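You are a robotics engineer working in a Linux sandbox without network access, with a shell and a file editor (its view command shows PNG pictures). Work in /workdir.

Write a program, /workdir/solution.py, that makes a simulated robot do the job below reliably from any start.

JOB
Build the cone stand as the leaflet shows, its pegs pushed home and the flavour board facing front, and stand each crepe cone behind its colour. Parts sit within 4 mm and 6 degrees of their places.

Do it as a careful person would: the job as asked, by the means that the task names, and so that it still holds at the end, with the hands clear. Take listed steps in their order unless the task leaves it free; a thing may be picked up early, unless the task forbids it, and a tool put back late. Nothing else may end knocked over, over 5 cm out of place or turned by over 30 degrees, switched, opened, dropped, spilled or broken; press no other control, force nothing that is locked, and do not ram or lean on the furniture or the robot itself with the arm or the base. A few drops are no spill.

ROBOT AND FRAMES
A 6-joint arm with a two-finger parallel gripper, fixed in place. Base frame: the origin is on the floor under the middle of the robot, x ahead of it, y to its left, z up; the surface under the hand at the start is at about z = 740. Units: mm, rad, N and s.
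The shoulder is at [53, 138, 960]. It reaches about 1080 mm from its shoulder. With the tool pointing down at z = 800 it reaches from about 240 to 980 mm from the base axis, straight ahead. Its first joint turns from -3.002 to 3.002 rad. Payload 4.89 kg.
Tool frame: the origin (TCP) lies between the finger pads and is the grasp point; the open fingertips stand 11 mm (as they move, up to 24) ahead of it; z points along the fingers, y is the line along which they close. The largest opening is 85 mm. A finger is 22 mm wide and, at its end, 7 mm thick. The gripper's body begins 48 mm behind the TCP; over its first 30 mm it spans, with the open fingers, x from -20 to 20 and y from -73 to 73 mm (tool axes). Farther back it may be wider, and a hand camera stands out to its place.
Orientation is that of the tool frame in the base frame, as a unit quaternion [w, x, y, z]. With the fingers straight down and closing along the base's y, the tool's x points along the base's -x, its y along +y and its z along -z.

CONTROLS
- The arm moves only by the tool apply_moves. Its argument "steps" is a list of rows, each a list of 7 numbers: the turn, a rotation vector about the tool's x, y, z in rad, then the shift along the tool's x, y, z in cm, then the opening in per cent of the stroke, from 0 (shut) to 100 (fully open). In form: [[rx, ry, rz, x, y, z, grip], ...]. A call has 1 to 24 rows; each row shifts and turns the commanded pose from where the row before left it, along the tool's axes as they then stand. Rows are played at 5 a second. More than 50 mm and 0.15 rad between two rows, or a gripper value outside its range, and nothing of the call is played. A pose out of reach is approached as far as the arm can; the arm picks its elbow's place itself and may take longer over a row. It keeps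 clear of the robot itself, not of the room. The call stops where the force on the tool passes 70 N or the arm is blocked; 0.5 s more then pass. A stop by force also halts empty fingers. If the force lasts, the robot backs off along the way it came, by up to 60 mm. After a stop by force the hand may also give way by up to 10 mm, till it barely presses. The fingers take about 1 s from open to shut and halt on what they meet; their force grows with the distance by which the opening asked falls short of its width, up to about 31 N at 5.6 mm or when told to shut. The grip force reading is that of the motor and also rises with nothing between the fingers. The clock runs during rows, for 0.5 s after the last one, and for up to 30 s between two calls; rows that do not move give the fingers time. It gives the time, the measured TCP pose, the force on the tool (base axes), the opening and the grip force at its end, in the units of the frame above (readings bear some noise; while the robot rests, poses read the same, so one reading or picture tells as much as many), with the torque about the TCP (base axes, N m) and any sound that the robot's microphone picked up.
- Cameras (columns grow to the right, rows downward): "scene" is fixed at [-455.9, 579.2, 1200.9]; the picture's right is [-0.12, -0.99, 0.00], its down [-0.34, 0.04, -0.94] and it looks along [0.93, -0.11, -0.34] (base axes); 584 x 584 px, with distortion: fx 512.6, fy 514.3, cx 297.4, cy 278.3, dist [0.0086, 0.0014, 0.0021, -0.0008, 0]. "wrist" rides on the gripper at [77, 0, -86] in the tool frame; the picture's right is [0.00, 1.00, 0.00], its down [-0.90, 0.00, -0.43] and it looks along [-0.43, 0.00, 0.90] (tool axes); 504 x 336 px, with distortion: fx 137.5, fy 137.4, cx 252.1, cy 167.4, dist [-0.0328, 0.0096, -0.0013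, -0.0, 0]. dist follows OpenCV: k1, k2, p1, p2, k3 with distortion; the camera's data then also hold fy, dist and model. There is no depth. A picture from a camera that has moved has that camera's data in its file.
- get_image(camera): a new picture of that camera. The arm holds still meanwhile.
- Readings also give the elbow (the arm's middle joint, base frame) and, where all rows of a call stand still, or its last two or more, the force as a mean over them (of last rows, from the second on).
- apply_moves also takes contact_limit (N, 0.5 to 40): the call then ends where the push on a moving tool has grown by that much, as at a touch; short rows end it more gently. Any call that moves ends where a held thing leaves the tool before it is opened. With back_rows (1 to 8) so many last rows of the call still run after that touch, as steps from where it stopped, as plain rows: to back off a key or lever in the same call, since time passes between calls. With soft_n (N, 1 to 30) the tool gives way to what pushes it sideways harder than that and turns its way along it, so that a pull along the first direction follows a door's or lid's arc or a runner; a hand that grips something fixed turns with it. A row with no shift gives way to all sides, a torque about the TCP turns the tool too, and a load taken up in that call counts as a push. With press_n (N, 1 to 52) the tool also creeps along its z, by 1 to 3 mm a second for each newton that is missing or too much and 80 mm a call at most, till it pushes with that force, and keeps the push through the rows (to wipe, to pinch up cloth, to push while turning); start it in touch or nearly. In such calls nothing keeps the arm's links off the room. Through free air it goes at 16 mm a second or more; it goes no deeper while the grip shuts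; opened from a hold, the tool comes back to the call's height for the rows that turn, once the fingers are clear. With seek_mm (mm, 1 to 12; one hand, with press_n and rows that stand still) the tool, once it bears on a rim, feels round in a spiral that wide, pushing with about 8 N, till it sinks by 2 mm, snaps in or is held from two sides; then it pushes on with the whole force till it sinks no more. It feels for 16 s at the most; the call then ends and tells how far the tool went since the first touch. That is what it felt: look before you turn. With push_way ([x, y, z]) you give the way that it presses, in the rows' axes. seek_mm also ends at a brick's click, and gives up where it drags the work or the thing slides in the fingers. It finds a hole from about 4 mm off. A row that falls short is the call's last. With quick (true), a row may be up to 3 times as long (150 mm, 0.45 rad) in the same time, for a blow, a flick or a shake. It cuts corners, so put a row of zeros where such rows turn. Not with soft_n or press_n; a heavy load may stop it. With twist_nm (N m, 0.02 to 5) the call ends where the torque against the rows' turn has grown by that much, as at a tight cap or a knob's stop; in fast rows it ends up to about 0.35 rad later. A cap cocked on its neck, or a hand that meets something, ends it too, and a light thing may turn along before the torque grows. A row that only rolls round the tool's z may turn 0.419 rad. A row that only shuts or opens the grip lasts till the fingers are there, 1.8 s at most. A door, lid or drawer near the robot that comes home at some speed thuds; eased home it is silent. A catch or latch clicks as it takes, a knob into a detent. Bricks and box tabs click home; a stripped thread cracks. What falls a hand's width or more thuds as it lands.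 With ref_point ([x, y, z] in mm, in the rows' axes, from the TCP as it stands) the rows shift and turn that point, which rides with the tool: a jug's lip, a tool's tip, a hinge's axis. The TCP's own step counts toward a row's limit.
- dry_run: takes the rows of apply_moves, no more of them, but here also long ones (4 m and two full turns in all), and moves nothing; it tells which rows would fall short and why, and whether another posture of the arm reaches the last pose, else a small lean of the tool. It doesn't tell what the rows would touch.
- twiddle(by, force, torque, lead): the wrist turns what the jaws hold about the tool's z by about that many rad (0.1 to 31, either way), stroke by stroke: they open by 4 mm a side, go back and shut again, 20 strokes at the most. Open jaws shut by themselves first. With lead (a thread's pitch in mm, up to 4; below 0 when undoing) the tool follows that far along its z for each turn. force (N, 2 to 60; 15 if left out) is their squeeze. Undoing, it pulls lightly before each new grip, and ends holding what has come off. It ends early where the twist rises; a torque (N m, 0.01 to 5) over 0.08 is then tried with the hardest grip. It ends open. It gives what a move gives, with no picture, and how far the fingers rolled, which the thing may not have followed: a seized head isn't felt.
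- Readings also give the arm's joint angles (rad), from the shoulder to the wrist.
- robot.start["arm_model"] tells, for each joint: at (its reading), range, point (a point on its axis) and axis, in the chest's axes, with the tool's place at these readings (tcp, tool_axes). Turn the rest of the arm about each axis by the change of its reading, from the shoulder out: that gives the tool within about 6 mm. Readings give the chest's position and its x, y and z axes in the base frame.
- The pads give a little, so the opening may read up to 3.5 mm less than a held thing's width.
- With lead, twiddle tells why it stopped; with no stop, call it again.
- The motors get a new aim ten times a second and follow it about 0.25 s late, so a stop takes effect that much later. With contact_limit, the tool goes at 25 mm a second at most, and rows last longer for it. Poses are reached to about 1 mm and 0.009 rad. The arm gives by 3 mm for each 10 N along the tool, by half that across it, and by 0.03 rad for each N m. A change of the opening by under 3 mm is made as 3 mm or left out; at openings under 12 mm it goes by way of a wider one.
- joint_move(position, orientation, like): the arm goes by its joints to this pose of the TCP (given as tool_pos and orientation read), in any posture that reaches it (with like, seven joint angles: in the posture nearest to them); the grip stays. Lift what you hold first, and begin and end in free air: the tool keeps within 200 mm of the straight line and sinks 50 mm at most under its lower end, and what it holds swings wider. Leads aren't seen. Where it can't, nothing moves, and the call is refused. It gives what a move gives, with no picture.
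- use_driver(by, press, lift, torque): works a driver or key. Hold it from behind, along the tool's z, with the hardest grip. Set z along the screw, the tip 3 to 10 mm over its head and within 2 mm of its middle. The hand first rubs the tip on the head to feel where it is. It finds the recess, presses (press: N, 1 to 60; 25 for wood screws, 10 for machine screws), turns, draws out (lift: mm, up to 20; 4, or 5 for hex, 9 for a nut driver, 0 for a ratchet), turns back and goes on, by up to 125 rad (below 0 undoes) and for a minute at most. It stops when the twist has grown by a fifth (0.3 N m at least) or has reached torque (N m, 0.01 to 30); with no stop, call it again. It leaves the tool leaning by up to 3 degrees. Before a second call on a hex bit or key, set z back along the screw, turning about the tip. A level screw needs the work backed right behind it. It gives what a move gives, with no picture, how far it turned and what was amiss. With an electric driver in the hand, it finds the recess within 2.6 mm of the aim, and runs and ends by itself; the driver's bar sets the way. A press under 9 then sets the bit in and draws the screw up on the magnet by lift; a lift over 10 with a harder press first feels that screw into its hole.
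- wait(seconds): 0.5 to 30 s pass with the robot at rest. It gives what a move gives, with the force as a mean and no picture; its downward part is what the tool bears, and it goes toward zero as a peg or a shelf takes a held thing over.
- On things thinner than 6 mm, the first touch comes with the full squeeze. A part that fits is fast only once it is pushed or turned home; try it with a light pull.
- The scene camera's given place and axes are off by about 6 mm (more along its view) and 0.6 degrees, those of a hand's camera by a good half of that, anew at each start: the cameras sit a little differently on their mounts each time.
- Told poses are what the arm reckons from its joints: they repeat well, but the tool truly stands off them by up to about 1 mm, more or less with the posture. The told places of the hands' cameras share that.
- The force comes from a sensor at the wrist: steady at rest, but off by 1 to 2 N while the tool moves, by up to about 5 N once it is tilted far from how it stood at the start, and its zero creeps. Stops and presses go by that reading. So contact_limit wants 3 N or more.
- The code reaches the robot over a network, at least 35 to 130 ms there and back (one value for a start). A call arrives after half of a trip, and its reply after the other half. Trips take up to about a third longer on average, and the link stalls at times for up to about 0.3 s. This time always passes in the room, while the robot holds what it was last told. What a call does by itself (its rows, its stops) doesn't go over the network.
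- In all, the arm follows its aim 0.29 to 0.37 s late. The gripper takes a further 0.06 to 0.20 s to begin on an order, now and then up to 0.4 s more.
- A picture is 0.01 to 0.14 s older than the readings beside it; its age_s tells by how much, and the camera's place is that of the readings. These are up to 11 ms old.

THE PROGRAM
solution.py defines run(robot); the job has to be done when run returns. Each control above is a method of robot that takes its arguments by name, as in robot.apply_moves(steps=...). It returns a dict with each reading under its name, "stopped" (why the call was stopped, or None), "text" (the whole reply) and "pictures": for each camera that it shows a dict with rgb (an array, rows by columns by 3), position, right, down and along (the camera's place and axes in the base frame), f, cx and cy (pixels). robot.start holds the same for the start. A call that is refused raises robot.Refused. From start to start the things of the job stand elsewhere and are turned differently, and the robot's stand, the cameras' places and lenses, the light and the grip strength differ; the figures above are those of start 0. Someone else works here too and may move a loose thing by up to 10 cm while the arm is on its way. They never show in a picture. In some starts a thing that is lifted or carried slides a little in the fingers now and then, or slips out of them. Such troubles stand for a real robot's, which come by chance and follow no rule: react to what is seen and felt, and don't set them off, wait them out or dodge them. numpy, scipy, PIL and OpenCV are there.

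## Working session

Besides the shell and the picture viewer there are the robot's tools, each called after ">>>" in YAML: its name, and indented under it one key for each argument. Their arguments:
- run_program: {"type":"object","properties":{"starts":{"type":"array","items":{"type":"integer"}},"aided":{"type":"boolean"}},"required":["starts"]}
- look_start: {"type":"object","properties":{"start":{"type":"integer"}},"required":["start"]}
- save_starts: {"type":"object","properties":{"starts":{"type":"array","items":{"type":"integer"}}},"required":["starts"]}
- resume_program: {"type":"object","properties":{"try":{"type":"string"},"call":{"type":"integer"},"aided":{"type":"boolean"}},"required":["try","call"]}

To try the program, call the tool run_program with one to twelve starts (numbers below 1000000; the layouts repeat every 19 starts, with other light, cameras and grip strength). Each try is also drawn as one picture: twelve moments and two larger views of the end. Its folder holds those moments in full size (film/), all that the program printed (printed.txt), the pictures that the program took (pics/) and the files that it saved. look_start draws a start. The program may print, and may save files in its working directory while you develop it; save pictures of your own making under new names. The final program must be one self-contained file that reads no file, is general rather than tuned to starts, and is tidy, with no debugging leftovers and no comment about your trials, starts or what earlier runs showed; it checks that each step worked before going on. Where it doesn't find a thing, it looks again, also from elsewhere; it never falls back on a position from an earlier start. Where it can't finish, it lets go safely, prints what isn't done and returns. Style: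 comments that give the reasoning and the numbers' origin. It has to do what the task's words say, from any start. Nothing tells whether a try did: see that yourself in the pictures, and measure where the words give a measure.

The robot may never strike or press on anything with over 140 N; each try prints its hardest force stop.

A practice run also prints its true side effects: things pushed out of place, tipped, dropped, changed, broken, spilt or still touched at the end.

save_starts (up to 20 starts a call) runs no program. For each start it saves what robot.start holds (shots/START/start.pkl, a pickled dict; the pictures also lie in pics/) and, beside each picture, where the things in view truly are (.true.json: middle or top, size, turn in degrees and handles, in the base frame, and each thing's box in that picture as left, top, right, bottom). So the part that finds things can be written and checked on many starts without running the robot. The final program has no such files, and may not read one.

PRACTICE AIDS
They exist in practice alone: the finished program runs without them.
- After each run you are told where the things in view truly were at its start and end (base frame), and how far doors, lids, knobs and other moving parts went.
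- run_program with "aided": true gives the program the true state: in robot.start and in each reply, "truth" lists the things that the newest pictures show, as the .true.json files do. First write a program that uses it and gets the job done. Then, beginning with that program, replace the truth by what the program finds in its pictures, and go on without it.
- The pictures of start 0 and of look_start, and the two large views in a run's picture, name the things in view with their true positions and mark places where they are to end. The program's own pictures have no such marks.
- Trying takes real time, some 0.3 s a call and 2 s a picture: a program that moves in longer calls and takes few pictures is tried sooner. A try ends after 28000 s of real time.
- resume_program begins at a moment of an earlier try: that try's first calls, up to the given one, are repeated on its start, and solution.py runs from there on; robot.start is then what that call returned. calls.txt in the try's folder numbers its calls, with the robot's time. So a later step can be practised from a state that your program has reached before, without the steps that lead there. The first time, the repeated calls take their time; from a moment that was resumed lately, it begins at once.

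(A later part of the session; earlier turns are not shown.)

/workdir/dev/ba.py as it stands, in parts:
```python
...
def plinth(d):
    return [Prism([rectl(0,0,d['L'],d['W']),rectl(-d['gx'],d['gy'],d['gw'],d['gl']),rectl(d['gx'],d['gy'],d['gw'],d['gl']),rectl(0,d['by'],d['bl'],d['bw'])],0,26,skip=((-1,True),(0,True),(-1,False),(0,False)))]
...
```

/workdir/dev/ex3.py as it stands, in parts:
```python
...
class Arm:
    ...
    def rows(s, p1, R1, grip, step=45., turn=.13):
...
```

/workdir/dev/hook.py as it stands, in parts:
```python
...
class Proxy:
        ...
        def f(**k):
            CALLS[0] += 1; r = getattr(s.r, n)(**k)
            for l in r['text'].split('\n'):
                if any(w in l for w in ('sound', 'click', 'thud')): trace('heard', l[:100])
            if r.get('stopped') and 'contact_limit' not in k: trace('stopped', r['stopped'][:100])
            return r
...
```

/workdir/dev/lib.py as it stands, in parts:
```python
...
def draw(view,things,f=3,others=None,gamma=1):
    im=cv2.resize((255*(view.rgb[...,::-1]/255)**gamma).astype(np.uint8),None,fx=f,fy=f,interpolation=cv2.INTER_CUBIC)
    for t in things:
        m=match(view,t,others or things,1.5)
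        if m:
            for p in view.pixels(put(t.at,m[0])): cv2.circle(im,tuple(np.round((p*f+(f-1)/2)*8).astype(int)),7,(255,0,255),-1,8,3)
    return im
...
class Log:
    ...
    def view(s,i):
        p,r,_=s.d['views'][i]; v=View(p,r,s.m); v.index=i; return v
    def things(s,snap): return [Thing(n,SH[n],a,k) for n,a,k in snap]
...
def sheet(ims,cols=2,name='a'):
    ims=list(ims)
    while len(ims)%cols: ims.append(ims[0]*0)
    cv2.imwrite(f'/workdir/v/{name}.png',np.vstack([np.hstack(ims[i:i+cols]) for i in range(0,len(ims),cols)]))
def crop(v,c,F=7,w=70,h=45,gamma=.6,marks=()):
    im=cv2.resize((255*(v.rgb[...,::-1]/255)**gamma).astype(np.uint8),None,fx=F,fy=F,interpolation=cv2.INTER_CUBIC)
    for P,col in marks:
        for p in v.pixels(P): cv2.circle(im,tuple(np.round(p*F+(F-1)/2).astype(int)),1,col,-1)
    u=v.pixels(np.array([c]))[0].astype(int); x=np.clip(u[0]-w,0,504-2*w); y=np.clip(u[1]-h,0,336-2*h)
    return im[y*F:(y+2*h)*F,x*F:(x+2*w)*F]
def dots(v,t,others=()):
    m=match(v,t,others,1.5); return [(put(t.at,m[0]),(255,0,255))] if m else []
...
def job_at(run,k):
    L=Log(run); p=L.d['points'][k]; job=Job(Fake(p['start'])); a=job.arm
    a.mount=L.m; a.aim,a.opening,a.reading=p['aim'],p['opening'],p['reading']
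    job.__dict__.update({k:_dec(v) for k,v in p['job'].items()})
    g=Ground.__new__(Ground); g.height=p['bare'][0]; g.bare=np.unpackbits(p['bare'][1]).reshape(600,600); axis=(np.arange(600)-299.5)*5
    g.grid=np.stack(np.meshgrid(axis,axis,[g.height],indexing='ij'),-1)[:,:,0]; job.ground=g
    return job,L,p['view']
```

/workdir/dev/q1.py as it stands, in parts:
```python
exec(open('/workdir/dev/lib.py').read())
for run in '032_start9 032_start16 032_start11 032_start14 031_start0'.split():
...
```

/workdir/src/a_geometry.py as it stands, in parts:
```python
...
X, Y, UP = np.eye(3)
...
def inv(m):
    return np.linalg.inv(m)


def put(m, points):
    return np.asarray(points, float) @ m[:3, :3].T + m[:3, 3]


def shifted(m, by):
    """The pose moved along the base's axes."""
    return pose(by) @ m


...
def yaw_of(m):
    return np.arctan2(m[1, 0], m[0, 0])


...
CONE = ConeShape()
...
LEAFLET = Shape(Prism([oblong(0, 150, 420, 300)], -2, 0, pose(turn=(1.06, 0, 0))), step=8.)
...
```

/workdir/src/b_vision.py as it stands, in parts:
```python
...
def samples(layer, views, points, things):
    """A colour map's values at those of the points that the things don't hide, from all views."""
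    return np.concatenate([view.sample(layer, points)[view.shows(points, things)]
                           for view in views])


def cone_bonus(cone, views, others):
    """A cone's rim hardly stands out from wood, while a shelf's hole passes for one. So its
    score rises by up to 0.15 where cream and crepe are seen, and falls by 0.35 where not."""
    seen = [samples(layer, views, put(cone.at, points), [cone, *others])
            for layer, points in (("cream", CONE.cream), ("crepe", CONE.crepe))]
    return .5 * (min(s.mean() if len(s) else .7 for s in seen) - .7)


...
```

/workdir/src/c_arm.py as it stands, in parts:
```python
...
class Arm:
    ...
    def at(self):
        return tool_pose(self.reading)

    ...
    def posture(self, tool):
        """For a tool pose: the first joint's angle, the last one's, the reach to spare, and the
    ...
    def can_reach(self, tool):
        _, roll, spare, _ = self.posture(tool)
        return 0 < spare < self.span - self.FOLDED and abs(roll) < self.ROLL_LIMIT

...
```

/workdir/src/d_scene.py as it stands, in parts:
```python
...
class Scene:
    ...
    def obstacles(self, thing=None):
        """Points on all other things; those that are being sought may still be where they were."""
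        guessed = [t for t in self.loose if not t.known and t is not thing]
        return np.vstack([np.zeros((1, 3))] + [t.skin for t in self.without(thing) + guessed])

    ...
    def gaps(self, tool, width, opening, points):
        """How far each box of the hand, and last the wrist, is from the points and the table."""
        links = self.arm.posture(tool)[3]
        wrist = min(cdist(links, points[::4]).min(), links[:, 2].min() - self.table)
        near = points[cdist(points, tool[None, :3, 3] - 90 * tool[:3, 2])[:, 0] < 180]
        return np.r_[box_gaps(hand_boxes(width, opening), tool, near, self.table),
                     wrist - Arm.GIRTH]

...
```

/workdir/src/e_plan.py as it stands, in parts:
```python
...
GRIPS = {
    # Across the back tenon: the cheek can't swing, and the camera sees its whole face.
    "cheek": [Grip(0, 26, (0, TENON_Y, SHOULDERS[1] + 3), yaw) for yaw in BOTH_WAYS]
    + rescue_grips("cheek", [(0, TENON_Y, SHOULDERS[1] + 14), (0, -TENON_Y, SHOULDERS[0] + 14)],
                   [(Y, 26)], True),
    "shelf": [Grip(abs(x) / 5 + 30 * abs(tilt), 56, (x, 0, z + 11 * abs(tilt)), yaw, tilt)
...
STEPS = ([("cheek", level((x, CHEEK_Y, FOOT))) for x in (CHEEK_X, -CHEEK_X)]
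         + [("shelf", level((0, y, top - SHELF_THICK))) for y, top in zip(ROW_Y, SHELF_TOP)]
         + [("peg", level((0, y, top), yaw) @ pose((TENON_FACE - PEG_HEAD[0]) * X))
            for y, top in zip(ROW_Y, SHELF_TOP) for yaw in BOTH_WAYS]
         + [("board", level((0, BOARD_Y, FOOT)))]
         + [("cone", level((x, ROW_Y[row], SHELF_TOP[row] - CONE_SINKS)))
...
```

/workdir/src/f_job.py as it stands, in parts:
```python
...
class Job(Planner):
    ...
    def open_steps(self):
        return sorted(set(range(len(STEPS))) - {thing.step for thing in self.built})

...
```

>>> run_program:
  starts: [9,11,13,14,16,1,17,18]
  aided: true

```text
start 9: the program ran to its end; ended at 1130 s after 560 calls; force stops 0; side effects: none; picture: runs/034_start9/film.png
truly, at the start (base frame, mm): stand plinth middle [484.0, 496.0, 753.0], turned -34.0 degrees; stand cheek middle [304.0, 726.0, 825.0], turned -63.0 degrees; stand cheek middle [330.0, 676.0, 825.0], turned -63.0 degrees; cone shelf middle [224.0, 482.0, 746.0], turned -44.0 degrees; locking peg middle [34.0, 760.0, 748.0], turned -56.0 degrees; locking peg middle [635.0, 83.0, 748.0], turned -53.0 degrees; red crepe cone middle [745.0, 310.0, 814.0], turned -51.0 degrees; yellow crepe cone middle [732.0, 205.0, 814.0], turned -51.0 degrees; brown crepe cone middle [639.0, 320.0, 814.0], turned -51.0 degrees; cone shelf middle [453.0, 270.0, 746.0], turned -49.0 degrees; locking peg middle [160.0, 633.0, 748.0], turned 121.0 degrees; locking peg middle [621.0, 213.0, 748.0], turned -25.0 degrees; red crepe cone middle [791.0, 253.0, 814.0], turned -51.0 degrees; yellow crepe cone middle [686.0, 262.0, 814.0], turned -51.0 degrees; brown crepe cone middle [698.0, 368.0, 814.0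], turned -51.0 degrees; flavour board middle [214.0, 778.0, 773.0], turned 34.0 degrees
truly, at the end (base frame, mm): stand plinth middle [484.0, 496.0, 753.0], turned -34.0 degrees; stand cheek middle [397.0, 567.0, 829.0], turned -34.0 degrees; stand cheek middle [582.0, 441.0, 829.0], turned -34.0 degrees; cone shelf middle [511.0, 535.0, 886.0], turned 146.0 degrees; locking peg middle [415.0, 600.0, 900.0], turned 146.0 degrees; red crepe cone middle [454.0, 573.0, 886.0], turned -8.0 degrees; yellow crepe cone middle [469.0, 474.0, 846.0], turned 6.0 degrees; brown crepe cone middle [525.0, 435.0, 846.0], turned 126.0 degrees; cone shelf middle [469.0, 474.0, 846.0], turned 146.0 degrees; locking peg middle [373.0, 538.0, 860.0], turned 146.0 degrees; locking peg middle [564.0, 409.0, 860.0], turned -34.0 degrees; red crepe cone middle [413.0, 512.0, 846.0], turned 35.0 degrees; yellow crepe cone middle [511.0, 535.0, 886.0], turned -171.0 degrees; brown crepe cone middle [567.0, 497.0, 886.0], turned -80.0 degrees; flavour board middle [441.0, 434.0, 777.0], turned -34.0 degrees; grooved block middle [317.0, 701.0, 750.0], turned -63.0 degrees
The stand is built and filled.
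built 15 cpu 225

start 11: the program ran to its end; ended at 1119 s after 548 calls; force stops 0; side effects: none; picture: runs/034_start11/film.png
truly, at the start (base frame, mm): stand plinth middle [575.0, 579.0, 753.0], turned -42.0 degrees; stand cheek middle [381.0, 744.0, 825.0], turned -55.0 degrees; stand cheek middle [413.0, 698.0, 825.0], turned -55.0 degrees; cone shelf middle [333.0, 513.0, 746.0], turned -48.0 degrees; locking peg middle [151.0, 769.0, 748.0], turned 75.0 degrees; locking peg middle [773.0, 136.0, 748.0], turned -17.0 degrees; red crepe cone middle [784.0, 378.0, 814.0], turned -46.0 degrees; yellow crepe cone middle [781.0, 272.0, 814.0], turned -46.0 degrees; brown crepe cone middle [678.0, 378.0, 814.0], turned -46.0 degrees; cone shelf middle [583.0, 292.0, 746.0], turned -50.0 degrees; locking peg middle [164.0, 670.0, 748.0], turned 150.0 degrees; locking peg middle [871.0, 234.0, 748.0], turned -30.0 degrees; red crepe cone middle [836.0, 325.0, 814.0], turned -46.0 degrees; yellow crepe cone middle [730.0, 325.0, 814.0], turned -46.0 degrees; brown crepe cone middle [733.0, 431.0, 814.0], turned -46.0 degrees; flavour board middle [331.0, 839.0, 773.0], turned 17.0 degrees
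truly, at the end (base frame, mm): stand plinth middle [575.0, 579.0, 753.0], turned -42.0 degrees; stand cheek middle [499.0, 662.0, 829.0], turned -42.0 degrees; stand cheek middle [664.0, 511.0, 829.0], turned -42.0 degrees; cone shelf middle [557.0, 560.0, 846.0], turned 138.0 degrees; locking peg middle [522.0, 692.0, 900.0], turned 138.0 degrees; locking peg middle [692.0, 536.0, 900.0], turned -42.0 degrees; red crepe cone middle [557.0, 661.0, 886.0], turned -14.0 degrees; yellow crepe cone middle [557.0, 560.0, 846.0], turned 4.0 degrees; brown crepe cone middle [607.0, 514.0, 846.0], turned 120.0 degrees; cone shelf middle [607.0, 615.0, 886.0], turned 138.0 degrees; locking peg middle [471.0, 638.0, 860.0], turned 138.0 degrees; locking peg middle [642.0, 482.0, 860.0], turned -42.0 degrees; red crepe cone middle [507.0, 606.0, 846.0], turned 31.0 degrees; yellow crepe cone middle [607.0, 615.0, 886.0], turned -87.0 degrees; brown crepe cone middle [657.0, 569.0, 886.0], turned -87.0 degrees; flavour board middle [523.0, 523.0, 777.0], turned -42.0 degrees
The stand is built and filled.
built 15 cpu 275

start 13: the program ran to its end; ended at 1089 s after 566 calls; force stops 0; side effects: none; picture: runs/034_start13/film.png
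truly, at the start (base frame, mm): stand plinth middle [548.0, 388.0, 753.0], turned -44.0 degrees; stand cheek middle [366.0, 595.0, 825.0], turned -60.0 degrees; stand cheek middle [394.0, 546.0, 825.0], turned -60.0 degrees; cone shelf middle [325.0, 364.0, 746.0], turned -47.0 degrees; locking peg middle [63.0, 527.0, 748.0], turned -82.0 degrees; locking peg middle [691.0, -59.0, 748.0], turned -168.0 degrees; red crepe cone middle [804.0, 137.0, 814.0], turned -52.0 degrees; yellow crepe cone middle [790.0, 32.0, 814.0], turned -52.0 degrees; brown crepe cone middle [699.0, 149.0, 814.0], turned -52.0 degrees; cone shelf middle [556.0, 119.0, 746.0], turned -46.0 degrees; locking peg middle [158.0, 437.0, 748.0], turned 132.0 degrees; locking peg middle [740.0, -23.0, 748.0], turned -44.0 degrees; red crepe cone middle [850.0, 79.0, 814.0], turned -52.0 degrees; yellow crepe cone middle [744.0, 91.0, 814.0], turned -52.0 degrees; brown crepe cone middle [758.0, 196.0, 814.0], turned -52.0 degrees; flavour board middle [269.0, 631.0, 773.0], turned 42.0 degrees
truly, at the end (base frame, mm): stand plinth middle [548.0, 388.0, 753.0], turned -44.0 degrees; stand cheek middle [474.0, 473.0, 829.0], turned -44.0 degrees; stand cheek middle [636.0, 319.0, 829.0], turned -43.0 degrees; cone shelf middle [529.0, 369.0, 846.0], turned 137.0 degrees; locking peg middle [497.0, 502.0, 900.0], turned 136.0 degrees; locking peg middle [664.0, 343.0, 900.0], turned -44.0 degrees; red crepe cone middle [532.0, 470.0, 886.0], turned -18.0 degrees; yellow crepe cone middle [529.0, 369.0, 846.0], turned -3.0 degrees; brown crepe cone middle [579.0, 322.0, 846.0], turned 115.0 degrees; cone shelf middle [581.0, 423.0, 886.0], turned 136.0 degrees; locking peg middle [446.0,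 448.0, 860.0], turned 136.0 degrees; locking peg middle [613.0, 290.0, 860.0], turned -43.0 degrees; red crepe cone middle [480.0, 416.0, 846.0], turned 26.0 degrees; yellow crepe cone middle [581.0, 423.0, 886.0], turned 173.0 degrees; brown crepe cone middle [630.0, 376.0, 886.0], turned -92.0 degrees; flavour board middle [495.0, 333.0, 777.0], turned -44.0 degrees
The stand is built and filled.
built 15 cpu 175

start 14: the program ran to its end; ended at 1082 s after 467 calls; force stops 0; side effects: none; picture: runs/034_start14/film.png
truly, at the start (base frame, mm): stand plinth middle [535.0, 371.0, 753.0], turned -35.0 degrees; stand cheek middle [374.0, 584.0, 825.0], turned -41.0 degrees; stand cheek middle [416.0, 547.0, 825.0], turned -41.0 degrees; cone shelf middle [260.0, 369.0, 746.0], turned -36.0 degrees; locking peg middle [249.0, 509.0, 748.0], turned 35.0 degrees; locking peg middle [655.0, -10.0, 748.0], turned -111.0 degrees; red crepe cone middle [789.0, 215.0, 814.0], turned -44.0 degrees; yellow crepe cone middle [788.0, 109.0, 814.0], turned -44.0 degrees; brown crepe cone middle [683.0, 212.0, 814.0], turned -44.0 degrees; cone shelf middle [497.0, 156.0, 746.0], turned -53.0 degrees; locking peg middle [167.0, 539.0, 748.0], turned 151.0 degrees; locking peg middle [758.0, 11.0, 748.0], turned -176.0 degrees; red crepe cone middle [842.0, 163.0, 814.0], turned -44.0 degrees; yellow crepe cone middle [735.0, 161.0, 814.0], turned -44.0 degrees; brown crepe cone middle [736.0, 267.0, 814.0], turned -44.0 degrees; flavour board middle [285.0, 644.0, 773.0], turned 40.0 degrees
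truly, at the end (base frame, mm): stand plinth middle [535.0, 371.0, 753.0], turned -35.0 degrees; stand cheek middle [449.0, 443.0, 829.0], turned -35.0 degrees; stand cheek middle [633.0, 315.0, 829.0], turned -35.0 degrees; cone shelf middle [562.0, 410.0, 886.0], turned 145.0 degrees; locking peg middle [425.0, 415.0, 860.0], turned 145.0 degrees; locking peg middle [614.0, 282.0, 860.0], turned -35.0 degrees; red crepe cone middle [789.0, 215.0, 814.0], turned -44.0 degrees; yellow crepe cone middle [788.0, 109.0, 814.0], turned -44.0 degrees; brown crepe cone middle [683.0, 212.0, 814.0], turned -44.0 degrees; cone shelf middle [520.0, 349.0, 846.0], turned 145.0 degrees; locking peg middle [468.0, 475.0, 900.0], turned 145.0 degrees; locking peg middle [657.0, 343.0, 900.0], turned -35.0 degrees; red crepe cone middle [842.0, 163.0, 814.0], turned -44.0 degrees; yellow crepe cone middle [735.0, 161.0, 814.0], turned -44.0 degrees; brown crepe cone middle [736.0, 267.0, 814.0], turned -44.0 degrees; flavour board middle [491.0, 309.0, 777.0], turned -35.0 degrees
            ~~~~~~~~~~~^^^^^^^^^^^^
  File "solution.py", line 1746, in choose
    self.read_cones(unread, views)
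    ~~~~~~~~~~~~~~~^^^^^^^^^^^^^^^
  File "solution.py", line 1482, in read_cones
    names.remove(other.colour)
    ~~~~~~~~~~~~^^^^^^^^^^^^^^
ValueError: list.remove(x): x not in list

built 9 cpu 266 TROUBLE cone the colours of the cone could not be read [793.2 144.2 954.5]|TROUBLE cone the colours of the cone could not be read [805.9 158.1 953.9]

start 16: the program ran to its end; ended at 1171 s after 602 calls; force stops 0; side effects: none; picture: runs/034_start16/film.png
truly, at the start (base frame, mm): stand plinth middle [635.0, 509.0, 753.0], turned -42.0 degrees; stand cheek middle [419.0, 688.0, 825.0], turned -32.0 degrees; stand cheek middle [467.0, 659.0, 825.0], turned -32.0 degrees; cone shelf middle [369.0, 500.0, 746.0], turned 145.0 degrees; locking peg middle [154.0, 670.0, 748.0], turned -104.0 degrees; locking peg middle [718.0, 107.0, 748.0], turned -44.0 degrees; red crepe cone middle [888.0, 324.0, 814.0], turned -40.0 degrees; yellow crepe cone middle [897.0, 219.0, 814.0], turned -40.0 degrees; brown crepe cone middle [783.0, 313.0, 814.0], turned -40.0 degrees; cone shelf middle [614.0, 272.0, 746.0], turned -38.0 degrees; locking peg middle [278.0, 695.0, 748.0], turned 119.0 degrees; locking peg middle [731.0, 266.0, 748.0], turned -64.0 degrees; red crepe cone middle [945.0, 277.0, 814.0], turned -40.0 degrees; yellow crepe cone middle [840.0, 266.0, 814.0], turned -40.0 degrees; brown crepe cone middle [831.0, 372.0, 814.0], turned -40.0 degrees; flavour board middle [351.0, 785.0, 773.0], turned 68.0 degrees
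truly, at the end (base frame, mm): stand plinth middle [635.0, 509.0, 753.0], turned -42.0 degrees; stand cheek middle [559.0, 592.0, 829.0], turned -42.0 degrees; stand cheek middle [725.0, 442.0, 829.0], turned -42.0 degrees; cone shelf middle [667.0, 545.0, 886.0], turned -42.0 degrees; locking peg middle [582.0, 621.0, 900.0], turned 138.0 degrees; locking peg middle [753.0, 467.0, 900.0], turned -42.0 degrees; red crepe cone middle [617.0, 590.0, 886.0], turned -83.0 degrees; yellow crepe cone middle [618.0, 489.0, 846.0], turned -7.0 degrees; brown crepe cone middle [668.0, 444.0, 846.0], turned 128.0 degrees; cone shelf middle [618.0, 489.0, 846.0], turned 138.0 degrees; locking peg middle [532.0, 567.0, 860.0], turned 138.0 degrees; locking peg middle [703.0, 411.0, 860.0], turned -42.0 degrees; red crepe cone middle [567.0, 535.0, 846.0], turned -38.0 degrees; yellow crepe cone middle [667.0, 545.0, 886.0], turned -78.0 degrees; brown crepe cone middle [718.0, 499.0, 886.0], turned -96.0 degrees; flavour board middle [584.0, 453.0, 777.0], turned -42.0 degrees
The stand is built and filled.
built 15 cpu 248

start 1: the program ran to its end; ended at 974 s after 519 calls; force stops 0; side effects: none; picture: runs/034_start1/film.png
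truly, at the start (base frame, mm): stand plinth middle [620.0, 494.0, 753.0], turned -45.0 degrees; stand cheek middle [433.0, 675.0, 825.0], turned -23.0 degrees; stand cheek middle [485.0, 653.0, 825.0], turned -23.0 degrees; cone shelf middle [423.0, 494.0, 746.0], turned -45.0 degrees; locking peg middle [132.0, 659.0, 748.0], turned -83.0 degrees; locking peg middle [743.0, 111.0, 748.0], turned -173.0 degrees; red crepe cone middle [878.0, 322.0, 814.0], turned -39.0 degrees; yellow crepe cone middle [888.0, 216.0, 814.0], turned -39.0 degrees; brown crepe cone middle [773.0, 309.0, 814.0], turned -39.0 degrees; cone shelf middle [623.0, 252.0, 746.0], turned -37.0 degrees; locking peg middle [223.0, 615.0, 748.0], turned 111.0 degrees; locking peg middle [835.0, 142.0, 748.0], turned -174.0 degrees; red crepe cone middle [936.0, 275.0, 814.0], turned -39.0 degrees; yellow crepe cone middle [831.0, 263.0, 814.0], turned -39.0 degrees; brown crepe cone middle [821.0, 368.0, 814.0], turned -39.0 degrees; flavour board middle [382.0, 827.0, 773.0], turned 23.0 degrees
truly, at the end (base frame, mm): stand plinth middle [621.0, 494.0, 753.0], turned -45.0 degrees; stand cheek middle [548.0, 580.0, 829.0], turned -45.0 degrees; stand cheek middle [708.0, 423.0, 829.0], turned -45.0 degrees; cone shelf middle [603.0, 475.0, 846.0], turned -45.0 degrees; locking peg middle [573.0, 608.0, 900.0], turned 135.0 degrees; locking peg middle [685.0, 394.0, 860.0], turned -45.0 degrees; red crepe cone middle [606.0, 576.0, 886.0], turned 143.0 degrees; yellow crepe cone middle [603.0, 475.0, 846.0], turned -5.0 degrees; brown crepe cone middle [651.0, 428.0, 846.0], turned 122.0 degrees; cone shelf middle [654.0, 528.0, 886.0], turned 135.0 degrees; locking peg middle [520.0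, 556.0, 860.0], turned 135.0 degrees; locking peg middle [737.0, 447.0, 900.0], turned -45.0 degrees; red crepe cone middle [554.0, 523.0, 846.0], turned -36.0 degrees; yellow crepe cone middle [654.0, 528.0, 886.0], turned -81.0 degrees; brown crepe cone middle [703.0, 481.0, 886.0], turned -98.0 degrees; flavour board middle [567.0, 440.0, 777.0], turned -45.0 degrees
The stand is built and filled.
built 15 cpu 180 MOVED peg 0.93 [68.7 -25.9 0.0]

start 17: the program ran to its end; ended at 1664 s after 590 calls; force stops 0; side effects: none; picture: runs/034_start17/film.png
truly, at the start (base frame, mm): stand plinth middle [611.0, 559.0, 753.0], turned -55.0 degrees; stand cheek middle [436.0, 783.0, 825.0], turned -32.0 degrees; stand cheek middle [483.0, 753.0, 825.0], turned -32.0 degrees; cone shelf middle [341.0, 573.0, 746.0], turned 143.0 degrees; locking peg middle [212.0, 700.0, 748.0], turned -166.0 degrees; locking peg middle [722.0, 277.0, 748.0], turned -36.0 degrees; red crepe cone middle [863.0, 389.0, 814.0], turned -37.0 degrees; yellow crepe cone middle [877.0, 284.0, 814.0], turned -37.0 degrees; brown crepe cone middle [759.0, 372.0, 814.0], turned -37.0 degrees; cone shelf middle [598.0, 314.0, 746.0], turned -45.0 degrees; locking peg middle [209.0, 779.0, 748.0], turned 163.0 degrees; locking peg middle [744.0, 184.0, 748.0], turned -78.0 degrees; red crepe cone middle [923.0, 345.0, 814.0], turned -37.0 degrees; yellow crepe cone middle [818.0, 328.0, 814.0], turned -37.0 degrees; brown crepe cone middle [804.0, 433.0, 814.0], turned -37.0 degrees; flavour board middle [318.0, 848.0, 773.0], turned 65.0 degrees
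truly, at the end (base frame, mm): stand plinth middle [611.0, 559.0, 753.0], turned -55.0 degrees; stand cheek middle [555.0, 656.0, 829.0], turned -55.0 degrees; stand cheek middle [683.0, 473.0, 829.0], turned -55.0 degrees; cone shelf middle [650.0, 586.0, 886.0], turned -55.0 degrees; locking peg middle [522.0, 637.0, 860.0], turned 125.0 degrees; locking peg middle [655.0, 449.0, 860.0], turned -55.0 degrees; red crepe cone middle [863.0, 389.0, 814.0], turned -37.0 degrees; yellow crepe cone middle [877.0, 284.0, 814.0], turned -37.0 degrees; brown crepe cone middle [759.0, 372.0, 814.0], turned -37.0 degrees; cone shelf middle [589.0, 543.0, 846.0], turned 125.0 degrees; locking peg middle [209.0, 779.0, 748.0], turned 163.0 degrees; locking peg middle [715.0, 492.0, 900.0], turned -55.0 degrees; red crepe cone middle [923.0, 345.0, 814.0], turned -37.0 degrees; yellow crepe cone middle [818.0, 328.0, 814.0], turned -37.0 degrees; brown crepe cone middle [804.0, 433.0, 814.0], turned -37.0 degrees; flavour board middle [318.0, 848.0, 773.0], turned 65.0 degrees
Stopped, as the peg could not be put in its place.
Not in place: peg, board, cone, cone, cone, cone, cone, cone.
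built 7 cpu 590 DROPPED peg the part slipped out of the fingers [742.6 346.0 964.8]|DROPPED peg the part slipped out of the fingers [640.3 291.5 859.8]|TROUBLE peg no grip on the peg is within reach [719.0 487.3 955.9]|TROUBLE peg no grip on the peg is within reach [242.4 798.0 841.6]|TROUBLE peg no grip on the peg is within reach [240.8 801.7 840.5]|TROUBLE peg no grip on the peg is within reach [247.1 782.8 840.2]|TROUBLE peg no grip on the peg is within reach [247.4 782.4 839.2]|TROUBLE peg no grip on the pe

start 18: the program ran to its end; ended at 1119 s after 598 calls; force stops 0; side effects: none; picture: runs/034_start18/film.png
truly, at the start (base frame, mm): stand plinth middle [531.0, 461.0, 753.0], turned -50.0 degrees; stand cheek middle [313.0, 622.0, 825.0], turned -32.0 degrees; stand cheek middle [360.0, 592.0, 825.0], turned -32.0 degrees; cone shelf middle [326.0, 419.0, 746.0], turned -48.0 degrees; locking peg middle [103.0, 647.0, 748.0], turned 20.0 degrees; locking peg middle [732.0, 53.0, 748.0], turned -73.0 degrees; red crepe cone middle [798.0, 276.0, 814.0], turned -34.0 degrees; yellow crepe cone middle [817.0, 171.0, 814.0], turned -34.0 degrees; brown crepe cone middle [694.0, 254.0, 814.0], turned -34.0 degrees; cone shelf middle [536.0, 190.0, 746.0], turned -41.0 degrees; locking peg middle [195.0, 711.0, 748.0], turned -141.0 degrees; locking peg middle [684.0, 173.0, 748.0], turned 136.0 degrees; red crepe cone middle [859.0, 234.0, 814.0], turned -34.0 degrees; yellow crepe cone middle [756.0, 212.0, 814.0], turned -34.0 degrees; brown crepe cone middle [736.0, 317.0, 814.0], turned -34.0 degrees; flavour board middle [330.0, 788.0, 773.0], turned 77.0 degrees
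truly, at the end (base frame, mm): stand plinth middle [531.0, 462.0, 753.0], turned -51.0 degrees; stand cheek middle [468.0, 555.0, 829.0], turned -51.0 degrees; stand cheek middle [610.0, 382.0, 829.0], turned -51.0 degrees; cone shelf middle [510.0, 446.0, 846.0], turned 129.0 degrees; locking peg middle [495.0, 581.0, 900.0], turned 129.0 degrees; locking peg middle [641.0, 404.0, 900.0], turned -51.0 degrees; red crepe cone middle [524.0, 545.0, 886.0], turned -15.0 degrees; yellow crepe cone middle [510.0, 446.0, 846.0], turned -6.0 degrees; brown crepe cone middle [553.0, 393.0, 846.0], turned 122.0 degrees; cone shelf middle [567.0, 493.0, 886.0], turned 129.0 degrees; locking peg middle [437.0, 535.0, 860.0], turned 129.0 degrees; locking peg middle [584.0, 357.0, 860.0], turned -50.0 degrees; red crepe cone middle [467.0, 499.0, 846.0], turned 33.0 degrees; yellow crepe cone middle [567.0, 493.0, 886.0], turned -13.0 degrees; brown crepe cone middle [610.0, 440.0, 886.0], turned -100.0 degrees; flavour board middle [472.0, 414.0, 777.0], turned -51.0 degrees
The stand is built and filled.
built 15 cpu 229
```

```bash
cd /workdir; awk '/== point .* cone/{p=1} p' runs/034_start14/trace.txt | cut -c1-170 | head -50; grep discover runs/034_start14/trace.txt | grep cone | cut -c1-100
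```

```text
== point 9 cone call 342 t 684.30
#73 #74 #75 #76 spot cone 0.56 [2.2 -1.6 0.0]
spot cone 0.61 [0.5 1.2 0.0]
spot cone 0.59 [-0.1 1.6 0.0]
spot cone 0.65 [4.7 -2.1 0.0]
spot cone 0.59 [1.5 0.2 0.0]
spot cone 0.61 [-0.5 2.2 0.0]
fruit [-0.5 -0.5 -0.5 0.1 0.1 -0.5] [0.357 0.243 0.050 -0.004 0.002 -0.073]
colours yellow yellow brown red red brown
TROUBLE cone the colours of the cone could not be read [793.2 144.2 954.5]
== point 10 cone call 353 t 705.70
searching cone [786.2 108.2 814.0]
#77 #78 #79 #80 stand 0.77 [-2.1 3.0 -1.0] -0.002
locate cone [69.7 82.7 778.9 115.1 803.8 -0.5 0.0 -0.9] [61.5 83.1 790.7 106.7 806.3 -0.0 -0.0 1.0] [61.4 83.1 791.1 106.9 806.0 -0.0 0.0 1.0]
#81 #82 #83 #84 stand 0.68 [-1.9 -0.1 -1.0] 0.006
locate cone [70.0 84.4 787.7 108.8 812.5 -0.0 -0.0 1.0] [67.2 83.5 788.4 107.6 814.0 0.0 0.0 1.0] [59.1 88.8 785.9 112.7 801.4 -0.4 0.0 -0.9]
found [787.7 108.8 812.5] [-0.0 -0.0 1.0] truth (788.00 109.00 814.00) 0
#85 #86 #87 #88 spot cone 0.57 [0.0 -0.7 0.0]
spot cone 0.64 [-0.256 -0.372 0.000]
spot cone 0.56 [0.106 0.086 0.000]
spot cone 0.67 [0.109 0.008 0.000]
spot cone 0.56 [0.162 0.136 0.000]
spot cone 0.58 [-0.107 -0.422 0.000]
fruit [-0.6 -0.5 -0.5 0.1 0.1 -0.5] [0.438 0.338 0.051 -0.074 -0.040 -0.041]
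colours yellow yellow brown red red brown
TROUBLE cone the colours of the cone could not be read [805.9 158.1 953.9]
== point 11 cone call 380 t 797.90
searching cone [787.7 108.8 812.5]
#89 #90 #91 #92 stand 0.70 [1.8 0.2 1.3] -0.003
locate cone [65.0 82.9 791.0 107.8 806.2 -0.0 0.0 1.0] [65.0 82.9 790.9 107.8 806.3 -0.0 0.0 1.0] [64.0 82.8 791.3 107.4 805.8 -0.0 0.0 1.0]
#93 #94 #95 #96 stand 0.64 [-1.0 -0.2 -0.6] 0.007
locate cone [77.2 79.4 682.6 215.2 812.7 -0.1 -0.0 1.0] [63.4 85.3 788.2 108.7 812.2 -0.0 0.0 1.0] [64.0 83.9 789.0 107.3 814.0 0.0 0.0 1.0]
found [682.6 215.2 812.7] [-0.1 -0.0 1.0] truth (683.00 212.00 814.00) 0
searching cone [735.6 266.0 814.0]
#97 #98 #99 #100 stand 0.73 [0.3 -1.1 -0.2] -0.010
locate cone [63.7 81.2 789.3 107.9 808.2 -0.0 0.0 1.0] [61.1 83.7 789.1 215.3 810.9 -0.1 -0.0 1.0] [60.5 83.7 788.2 213.3 814.0 0.0 0.0 1.0]
#101 #102 #103 #104 stand 0.65 [-0.2 1.3 0.3] 0.006
locate cone [66.5 85.8 789.2 108.7 812.2 -0.0 -0.0 1.0] [65.8 85.9 789.2 108.5 812.1 -0.0 -0.0 1.0] [65.5 85.9 789.6 109.1 811.8 -0.0 -0.0 1.0]
found [789.2 108.7 812.2] [-0.0 -0.0 1.0] truth (788.00 109.00 814.00) 0
searching cone [789.1 213.2 814.0]
#105 #106 #107 #108 stand 0.70 [0.2 -1.0 -0.2] -0.006
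locate cone [60.3 79.0 735.9 266.1 814.0 0.0 0.0 1.0] [58.7 78.9 737.0 267.6 811.6 -0.0 0.0 1.0]
#109 #110 #111 #112 stand 0.65 [-0.313 -0.159 -0.014] -0.003
locate cone [69.7 80.7 736.9 267.1 812.1 -0.1 -0.0 1.0] [69.0 80.7 736.9 267.1 812.1 -0.1 -0.0 1.0] [64.1 80.6 735.9 265.8 814.0 0.0 0.0 1.0]
found [736.9 267.1 812.1] [-0.1 -0.0 1.0] truth (736.00 267.00 814.00) 0
searching cone [681.9 212.6 814.0]
#113 #114 #115 #116 stand 0.75 [1.3 0.5 0.5] 0.005
locate cone [63.1 84.3 792.0 215.5 809.0 -0.1 -0.0 1.0]
#117 #118 #119 #120 stand 0.59 [-1.4 0.4 -0.3] 0.004
locate cone [63.2 81.6 790.1 215.6 811.8 -0.1 0.0 1.0] [63.0 81.5 789.7 215.6 812.0 -0.1 -0.0 1.0] [62.8 81.6 790.1 215.6 811.7 -0.1 -0.0 1.0]
discover cone 0.51 [786.2 108.2 744.5]
discover cone 0.55 [734.9 158.7 744.5]
discover cone 0.56 [735.7 264.4 744.5]
discover cone 0.54 [837.6 163.2 744.5]
discover cone 0.58 [787.6 213.0 744.5]
discover cone 0.59 [682.4 210.5 744.5]
```

```bash
cd /workdir && awk '/== point .* peg/{p=1} p' runs/034_start17/trace.txt | cut -c1-170 | grep -v -E "^(sits|poke|height|pushed|pinched|lifted)|stand " | head -60
```

```text
== point 4 peg call 152 t 361.00
plan peg 89.75 12.00 [-0.0 0.0 -1.0] 80
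#40 spot peg 0.98 [-0.419 -0.455 0.000]
#41 spot peg 0.79 [0.2 -0.7 0.0]
gripped 16.80 27.00 [-0.9 1.1 0.1]
#42 #43 poke False -9.00 [0.5 1.5 0.1] [-0.150 0.070 -0.010]
== point 5 peg call 173 t 419.50
searching peg [637.6 297.5 748.3]
locate peg [98.9 76.6 638.4 298.0 748.0 0.0 0.0 1.0] [99.0 76.5 638.3 298.0 748.0 0.0 0.0 1.0] [98.9 76.5 638.4 298.0 748.0 0.0 0.0 1.0]
locate peg [94.1 77.6 638.3 297.2 748.0 0.0 0.0 1.0] [94.1 77.6 638.3 297.2 748.0 0.0 0.0 1.0] [94.1 77.6 638.3 297.2 748.0 0.0 0.0 1.0]
found [638.3 297.2 748.0] [0.0 0.0 1.0] truth (638.00 297.00 748.00) 0
plan peg 8.69 0 [-0.0 0.0 -1.0] 0
#52 spot peg 1.00 [0.0 0.7 0.0]
#53 spot peg 0.99 [0.163 -0.469 0.000]
gripped 15.90 26.40 [0.1 1.7 0.5]
== point 6 peg call 234 t 556.90
plan peg 8.69 0 [-0.0 0.0 -1.0] 0
#58 spot peg 0.95 [0.433 0.000 0.000]
#59 spot peg 0.98 [0.2 -1.3 0.0]
gripped 15.90 27.00 [0.9 1.3 0.3]
== point 7 peg call 270 t 620.50
plan peg 6.16 0 [-0.0 0.0 -1.0] 0
#64 spot peg 0.98 [-0.6 -0.5 0.0]
#65 spot peg 0.97 [0.2 -0.8 0.0]
gripped 15.90 27.20 [0.1 1.1 0.5]
#66 heard heard: thud
stopped stopped in row 6: the held thing left the tool; the commanded pose is now the measured one
DROPPED peg the part slipped out of the fingers [742.6 346.0 964.8]
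== point 8 peg call 283 t 639.70
searching peg [736.2 359.2 748.1]
locate peg [96.4 84.7 738.4 289.8 747.9 0.1 -0.0 1.0] [95.0 83.8 738.2 290.2 748.0 0.0 0.0 1.0] [95.0 83.6 738.3 290.2 748.0 0.0 0.0 1.0]
locate peg [98.3 81.2 738.4 289.8 748.0 0.0 0.0 1.0] [98.3 81.2 738.4 289.8 748.0 0.0 0.0 1.0] [98.3 81.2 738.4 289.8 748.0 0.0 0.0 1.0]
found [738.4 289.8 748.0] [0.0 0.0 1.0] truth (738.00 289.00 748.00) 0
plan peg 87.82 12.00 [-0.2 0.0 -1.0] 80
#75 spot peg 0.96 [0.058 0.139 0.000]
#76 spot peg 0.88 [-0.098 -0.211 0.000]
gripped 17.20 26.60 [0.9 1.8 0.4]
#77 stopped stopped in row 11: the held thing left the tool; the commanded pose is now the measured one
DROPPED peg the part slipped out of the fingers [640.3 291.5 859.8]
== point 9 peg call 316 t 741.40
searching peg [650.3 296.9 748.1]
locate peg [97.2 78.4 614.9 273.3 748.0 0.0 0.0 1.0] [97.2 78.3 614.9 273.3 748.0 0.0 0.0 1.0] [95.2 78.8 615.2 273.9 749.4 0.1 0.0 1.0]
locate peg [97.0 79.5 614.6 272.4 748.0 0.0 0.0 1.0] [97.0 79.5 614.6 272.4 748.0 0.0 0.0 1.0] [97.0 79.5 614.6 272.4 748.0 0.0 0.0 1.0]
found [614.6 272.4 748.0] [0.0 0.0 1.0] truth (614.00 273.00 748.00) 0
plan peg 6.16 0 [-0.0 0.0 -1.0] 0
#86 spot peg 0.99 [-0.0 0.7 0.0]
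#87 spot peg 0.85 [0.063 -0.490 0.000]
gripped 15.90 26.60 [-0.7 0.8 0.4]
== point 10 peg call 367 t 856.20
plan peg inf None None 80
TROUBLE peg no grip on the peg is within reach [719.0 487.3 955.9]
== point 11 peg call 367 t 856.20
searching peg [208.8 779.0 748.0]
#92 #93 #94 #95 locate peg [93.9 69.4 209.4 779.7 748.0 0.0 0.0 1.0] [93.7 69.4 209.4 779.7 748.0 0.0 0.0 1.0] [95.2 67.4 209.4 780.1 745.6 -0.0 0.1 1.0]
locate peg [96.1 79.3 209.6 778.4 748.0 0.0 0.0 1.0] [96.2 79.2 209.6 778.4 748.0 0.0 0.0 1.0] [96.1 79.2 209.6 778.4 748.0 0.0 0.0 1.0]
found [209.6 778.4 748.0] [0.0 0.0 1.0] truth (209.00 779.00 748.00) 0
plan peg inf None None 80
TROUBLE peg no grip on the peg is within reach [242.4 798.0 841.6]
== point 12 peg call 387 t 920.10
searching peg [209.6 778.4 748.0]
```

```bash
cd /workdir && cat > dev/q5.py <<'E'
exec(open('/workdir/dev/lib.py').read())
job,L,i=job_at('034_start17',10)
t=[t for t in job.loose if t.name=='peg'][0]
for x in job.things: print(x.name,x.place,np.degrees(yaw_of(x.at)).round())
P=job.obstacles(t)
for g in GRIPS['peg'][:2]:
    tool=t.at@g.tool; print(job.gaps(tool,g.width,g.opening,P), job.arm.posture(tool)[:3])
ims=[crop(L.view(j),t.middle,F=3,w=100,h=70,gamma=.8,marks=[(job.fixtures[0].skin,(255,0,255))]) for j in (92,94)]
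L2=Log('034_start14'); 
for j in (73,75):
    v=L2.view(j); C=[L2.things(f['end'])[0] for f in L2.fits if f['views']==[73,74,75,76]]
    c=L2.things([f for f in L2.fits if f['views']==[73,74,75,76]][0]['end'])[0]; o=L2.things([f for f in L2.fits if f['views']==[73,74,75,76]][0]['others'])
    ims.append(crop(v,c.middle,F=3,w=100,h=70,gamma=.8,marks=dots(v,c,o)))
sheet(ims,2)
V=[L2.view(j) for j in (73,74,75,76)]; print(cone_bonus(c,V,o),[samples(l,V,put(c.at,p),[c,*o]).mean() for l,p in (('cream',CONE.cream),('crepe',CONE.crepe))], np.percentile(samples('tint',V,put(c.at,CONE.crepe),[c,*o]),[10,50,90],0),np.percentile(samples('tint',V,put(c.at,CONE.cream),[c,*o]),[10,50,90],0))
E
python3 dev/q5.py
```

```text
plinth [611.58 558.46 740.15] -55.0
cheek [684.34 472.73 748.15] -55.0
cheek [555.16 655.73 748.15] -55.0
shelf [589.52 542.89 840.15] -55.0
shelf [649.98 585.57 880.15] -55.0
peg [655.26 449.76 852.15] -55.0
peg [523.78 636.03 852.15] 125.0
peg [715.72 492.43 892.15] -55.0
board [317.96 849.04 744.06] 65.0
peg [208.86 779.   740.06] 162.0
cone [818.56 329.09 744.56] -0.0
cone [877.01 285.   744.56] -0.0
cone [759.5  373.14 744.56] 0.0
cone [804.86 434.19 744.56] -0.0
cone [922.35 346.11 744.56] 0.0
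cone [863.54 389.68 744.56] -0.0
leaflet [712.   680.   740.06] -42.0
rack [459.43 769.43 740.06] -32.0
holder [317.96 849.04 740.06] 65.0
tray [840.97 359.53 740.06] -37.0
[  2.     8.    40.    57.    63.64  79.91  99.    48.45 160.72] (np.float64(1.2313755558023987), np.float64(-1.5942040578936707), np.float64(122.49114907910393))
[  2.     8.    40.    57.    63.64  79.91  50.93  99.   160.72] (np.float64(1.2313755558023989), np.float64(1.5473885956961226), np.float64(122.49114907910393))
-0.0616585 [np.float32(1.0), np.float32(0.576683)] [[ 0.33 -0.48 -0.74]
 [ 0.48 -0.22 -0.28]
 [ 0.59 -0.01  0.02]] [[0.31 0.04 0.21]
 [0.33 0.09 0.5 ]
 [0.34 0.11 0.65]]
```

View /workdir/v/a.png

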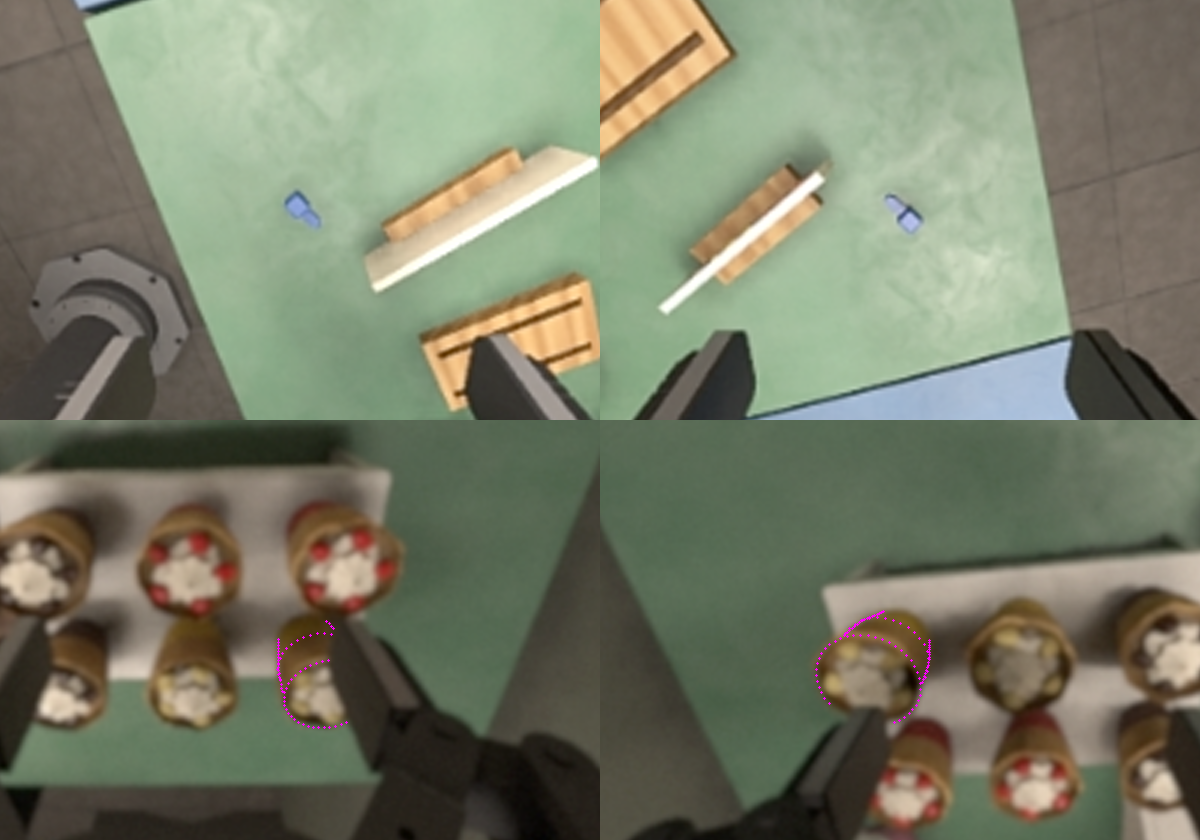

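```bash
cd /workdir && cat > dev/q5.py <<'E'
exec(open('/workdir/dev/lib.py').read())
job,L,i=job_at('034_start17',10)
t=[t for t in job.loose if t.name=='peg'][0]
P=job.obstacles(t); print(job.open_steps())
seat=STEPS[job.open_steps()[0]][1]
for g in GRIPS['peg'][:2]:
    tool=job.plinth.at@seat@g.tool; print(tool[:3,3],job.gaps(tool,g.width,g.width+6,P), np.array(job.arm.posture(tool)[:3]), job.arm.can_reach(shifted(tool,100*UP)))
    for x in job.things:
        gp=job.gaps(tool,g.width,g.width+6,x.skin)
        if gp.min()<10: print('   ',x.name,gp)
lf=job.fixtures[0]; print(put(inv(job.plinth.at),put(lf.at,[(-210,0,0),(210,0,0)])))
print([t for t in L.d['views'][0][2] if 'leaf' in t['name'] or 'instr' in t['name']], set(t['name'] for v in L.d['views'][:7] for t in v[2]))
ims=[]
for j in (1,2,5,7):
    v=L.view(j); ims.append(draw(v,[],1.2,gamma=.8) if 0 else crop(v,put(lf.at,(0,60,100)),F=2,w=150,h=110,gamma=.8,marks=[(put(lf.at,LEAFLET.rows[:,0]),(255,0,255))]))
sheet(ims,2)
E
python3 dev/q5.py
```

```text
[7, 8, 9, 10, 11, 12, 13, 14]
[575.59 690.96 918.6 ] [  1.7    1.2   22.04  39.    54.    99.    94.3   94.33 188.78] [ 0.77 -1.41 29.99] False
    cheek [  1.7    1.2   22.04  39.    54.    99.    94.3   94.33 188.78]
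    shelf [  2.     8.    40.    57.    72.    99.    99.    99.   206.44]
[575.59 690.96 918.6 ] [  1.7    1.2   22.04  39.    54.    99.    88.45  99.   188.78] [ 0.77  1.73 29.99] False
    cheek [  1.7    1.2   22.04  39.    54.    99.    88.45  99.   188.78]
    shelf [  2.     8.    40.    57.    72.    99.    99.    99.   206.44]
[[-246.18  105.66   -0.09]
 [ 163.41  198.59   -0.09]]
[] {'locking peg', 'yellow crepe cone', 'brown crepe cone', 'flavour board', 'stand plinth', 'cone shelf', 'red crepe cone', 'stand cheek'}
```

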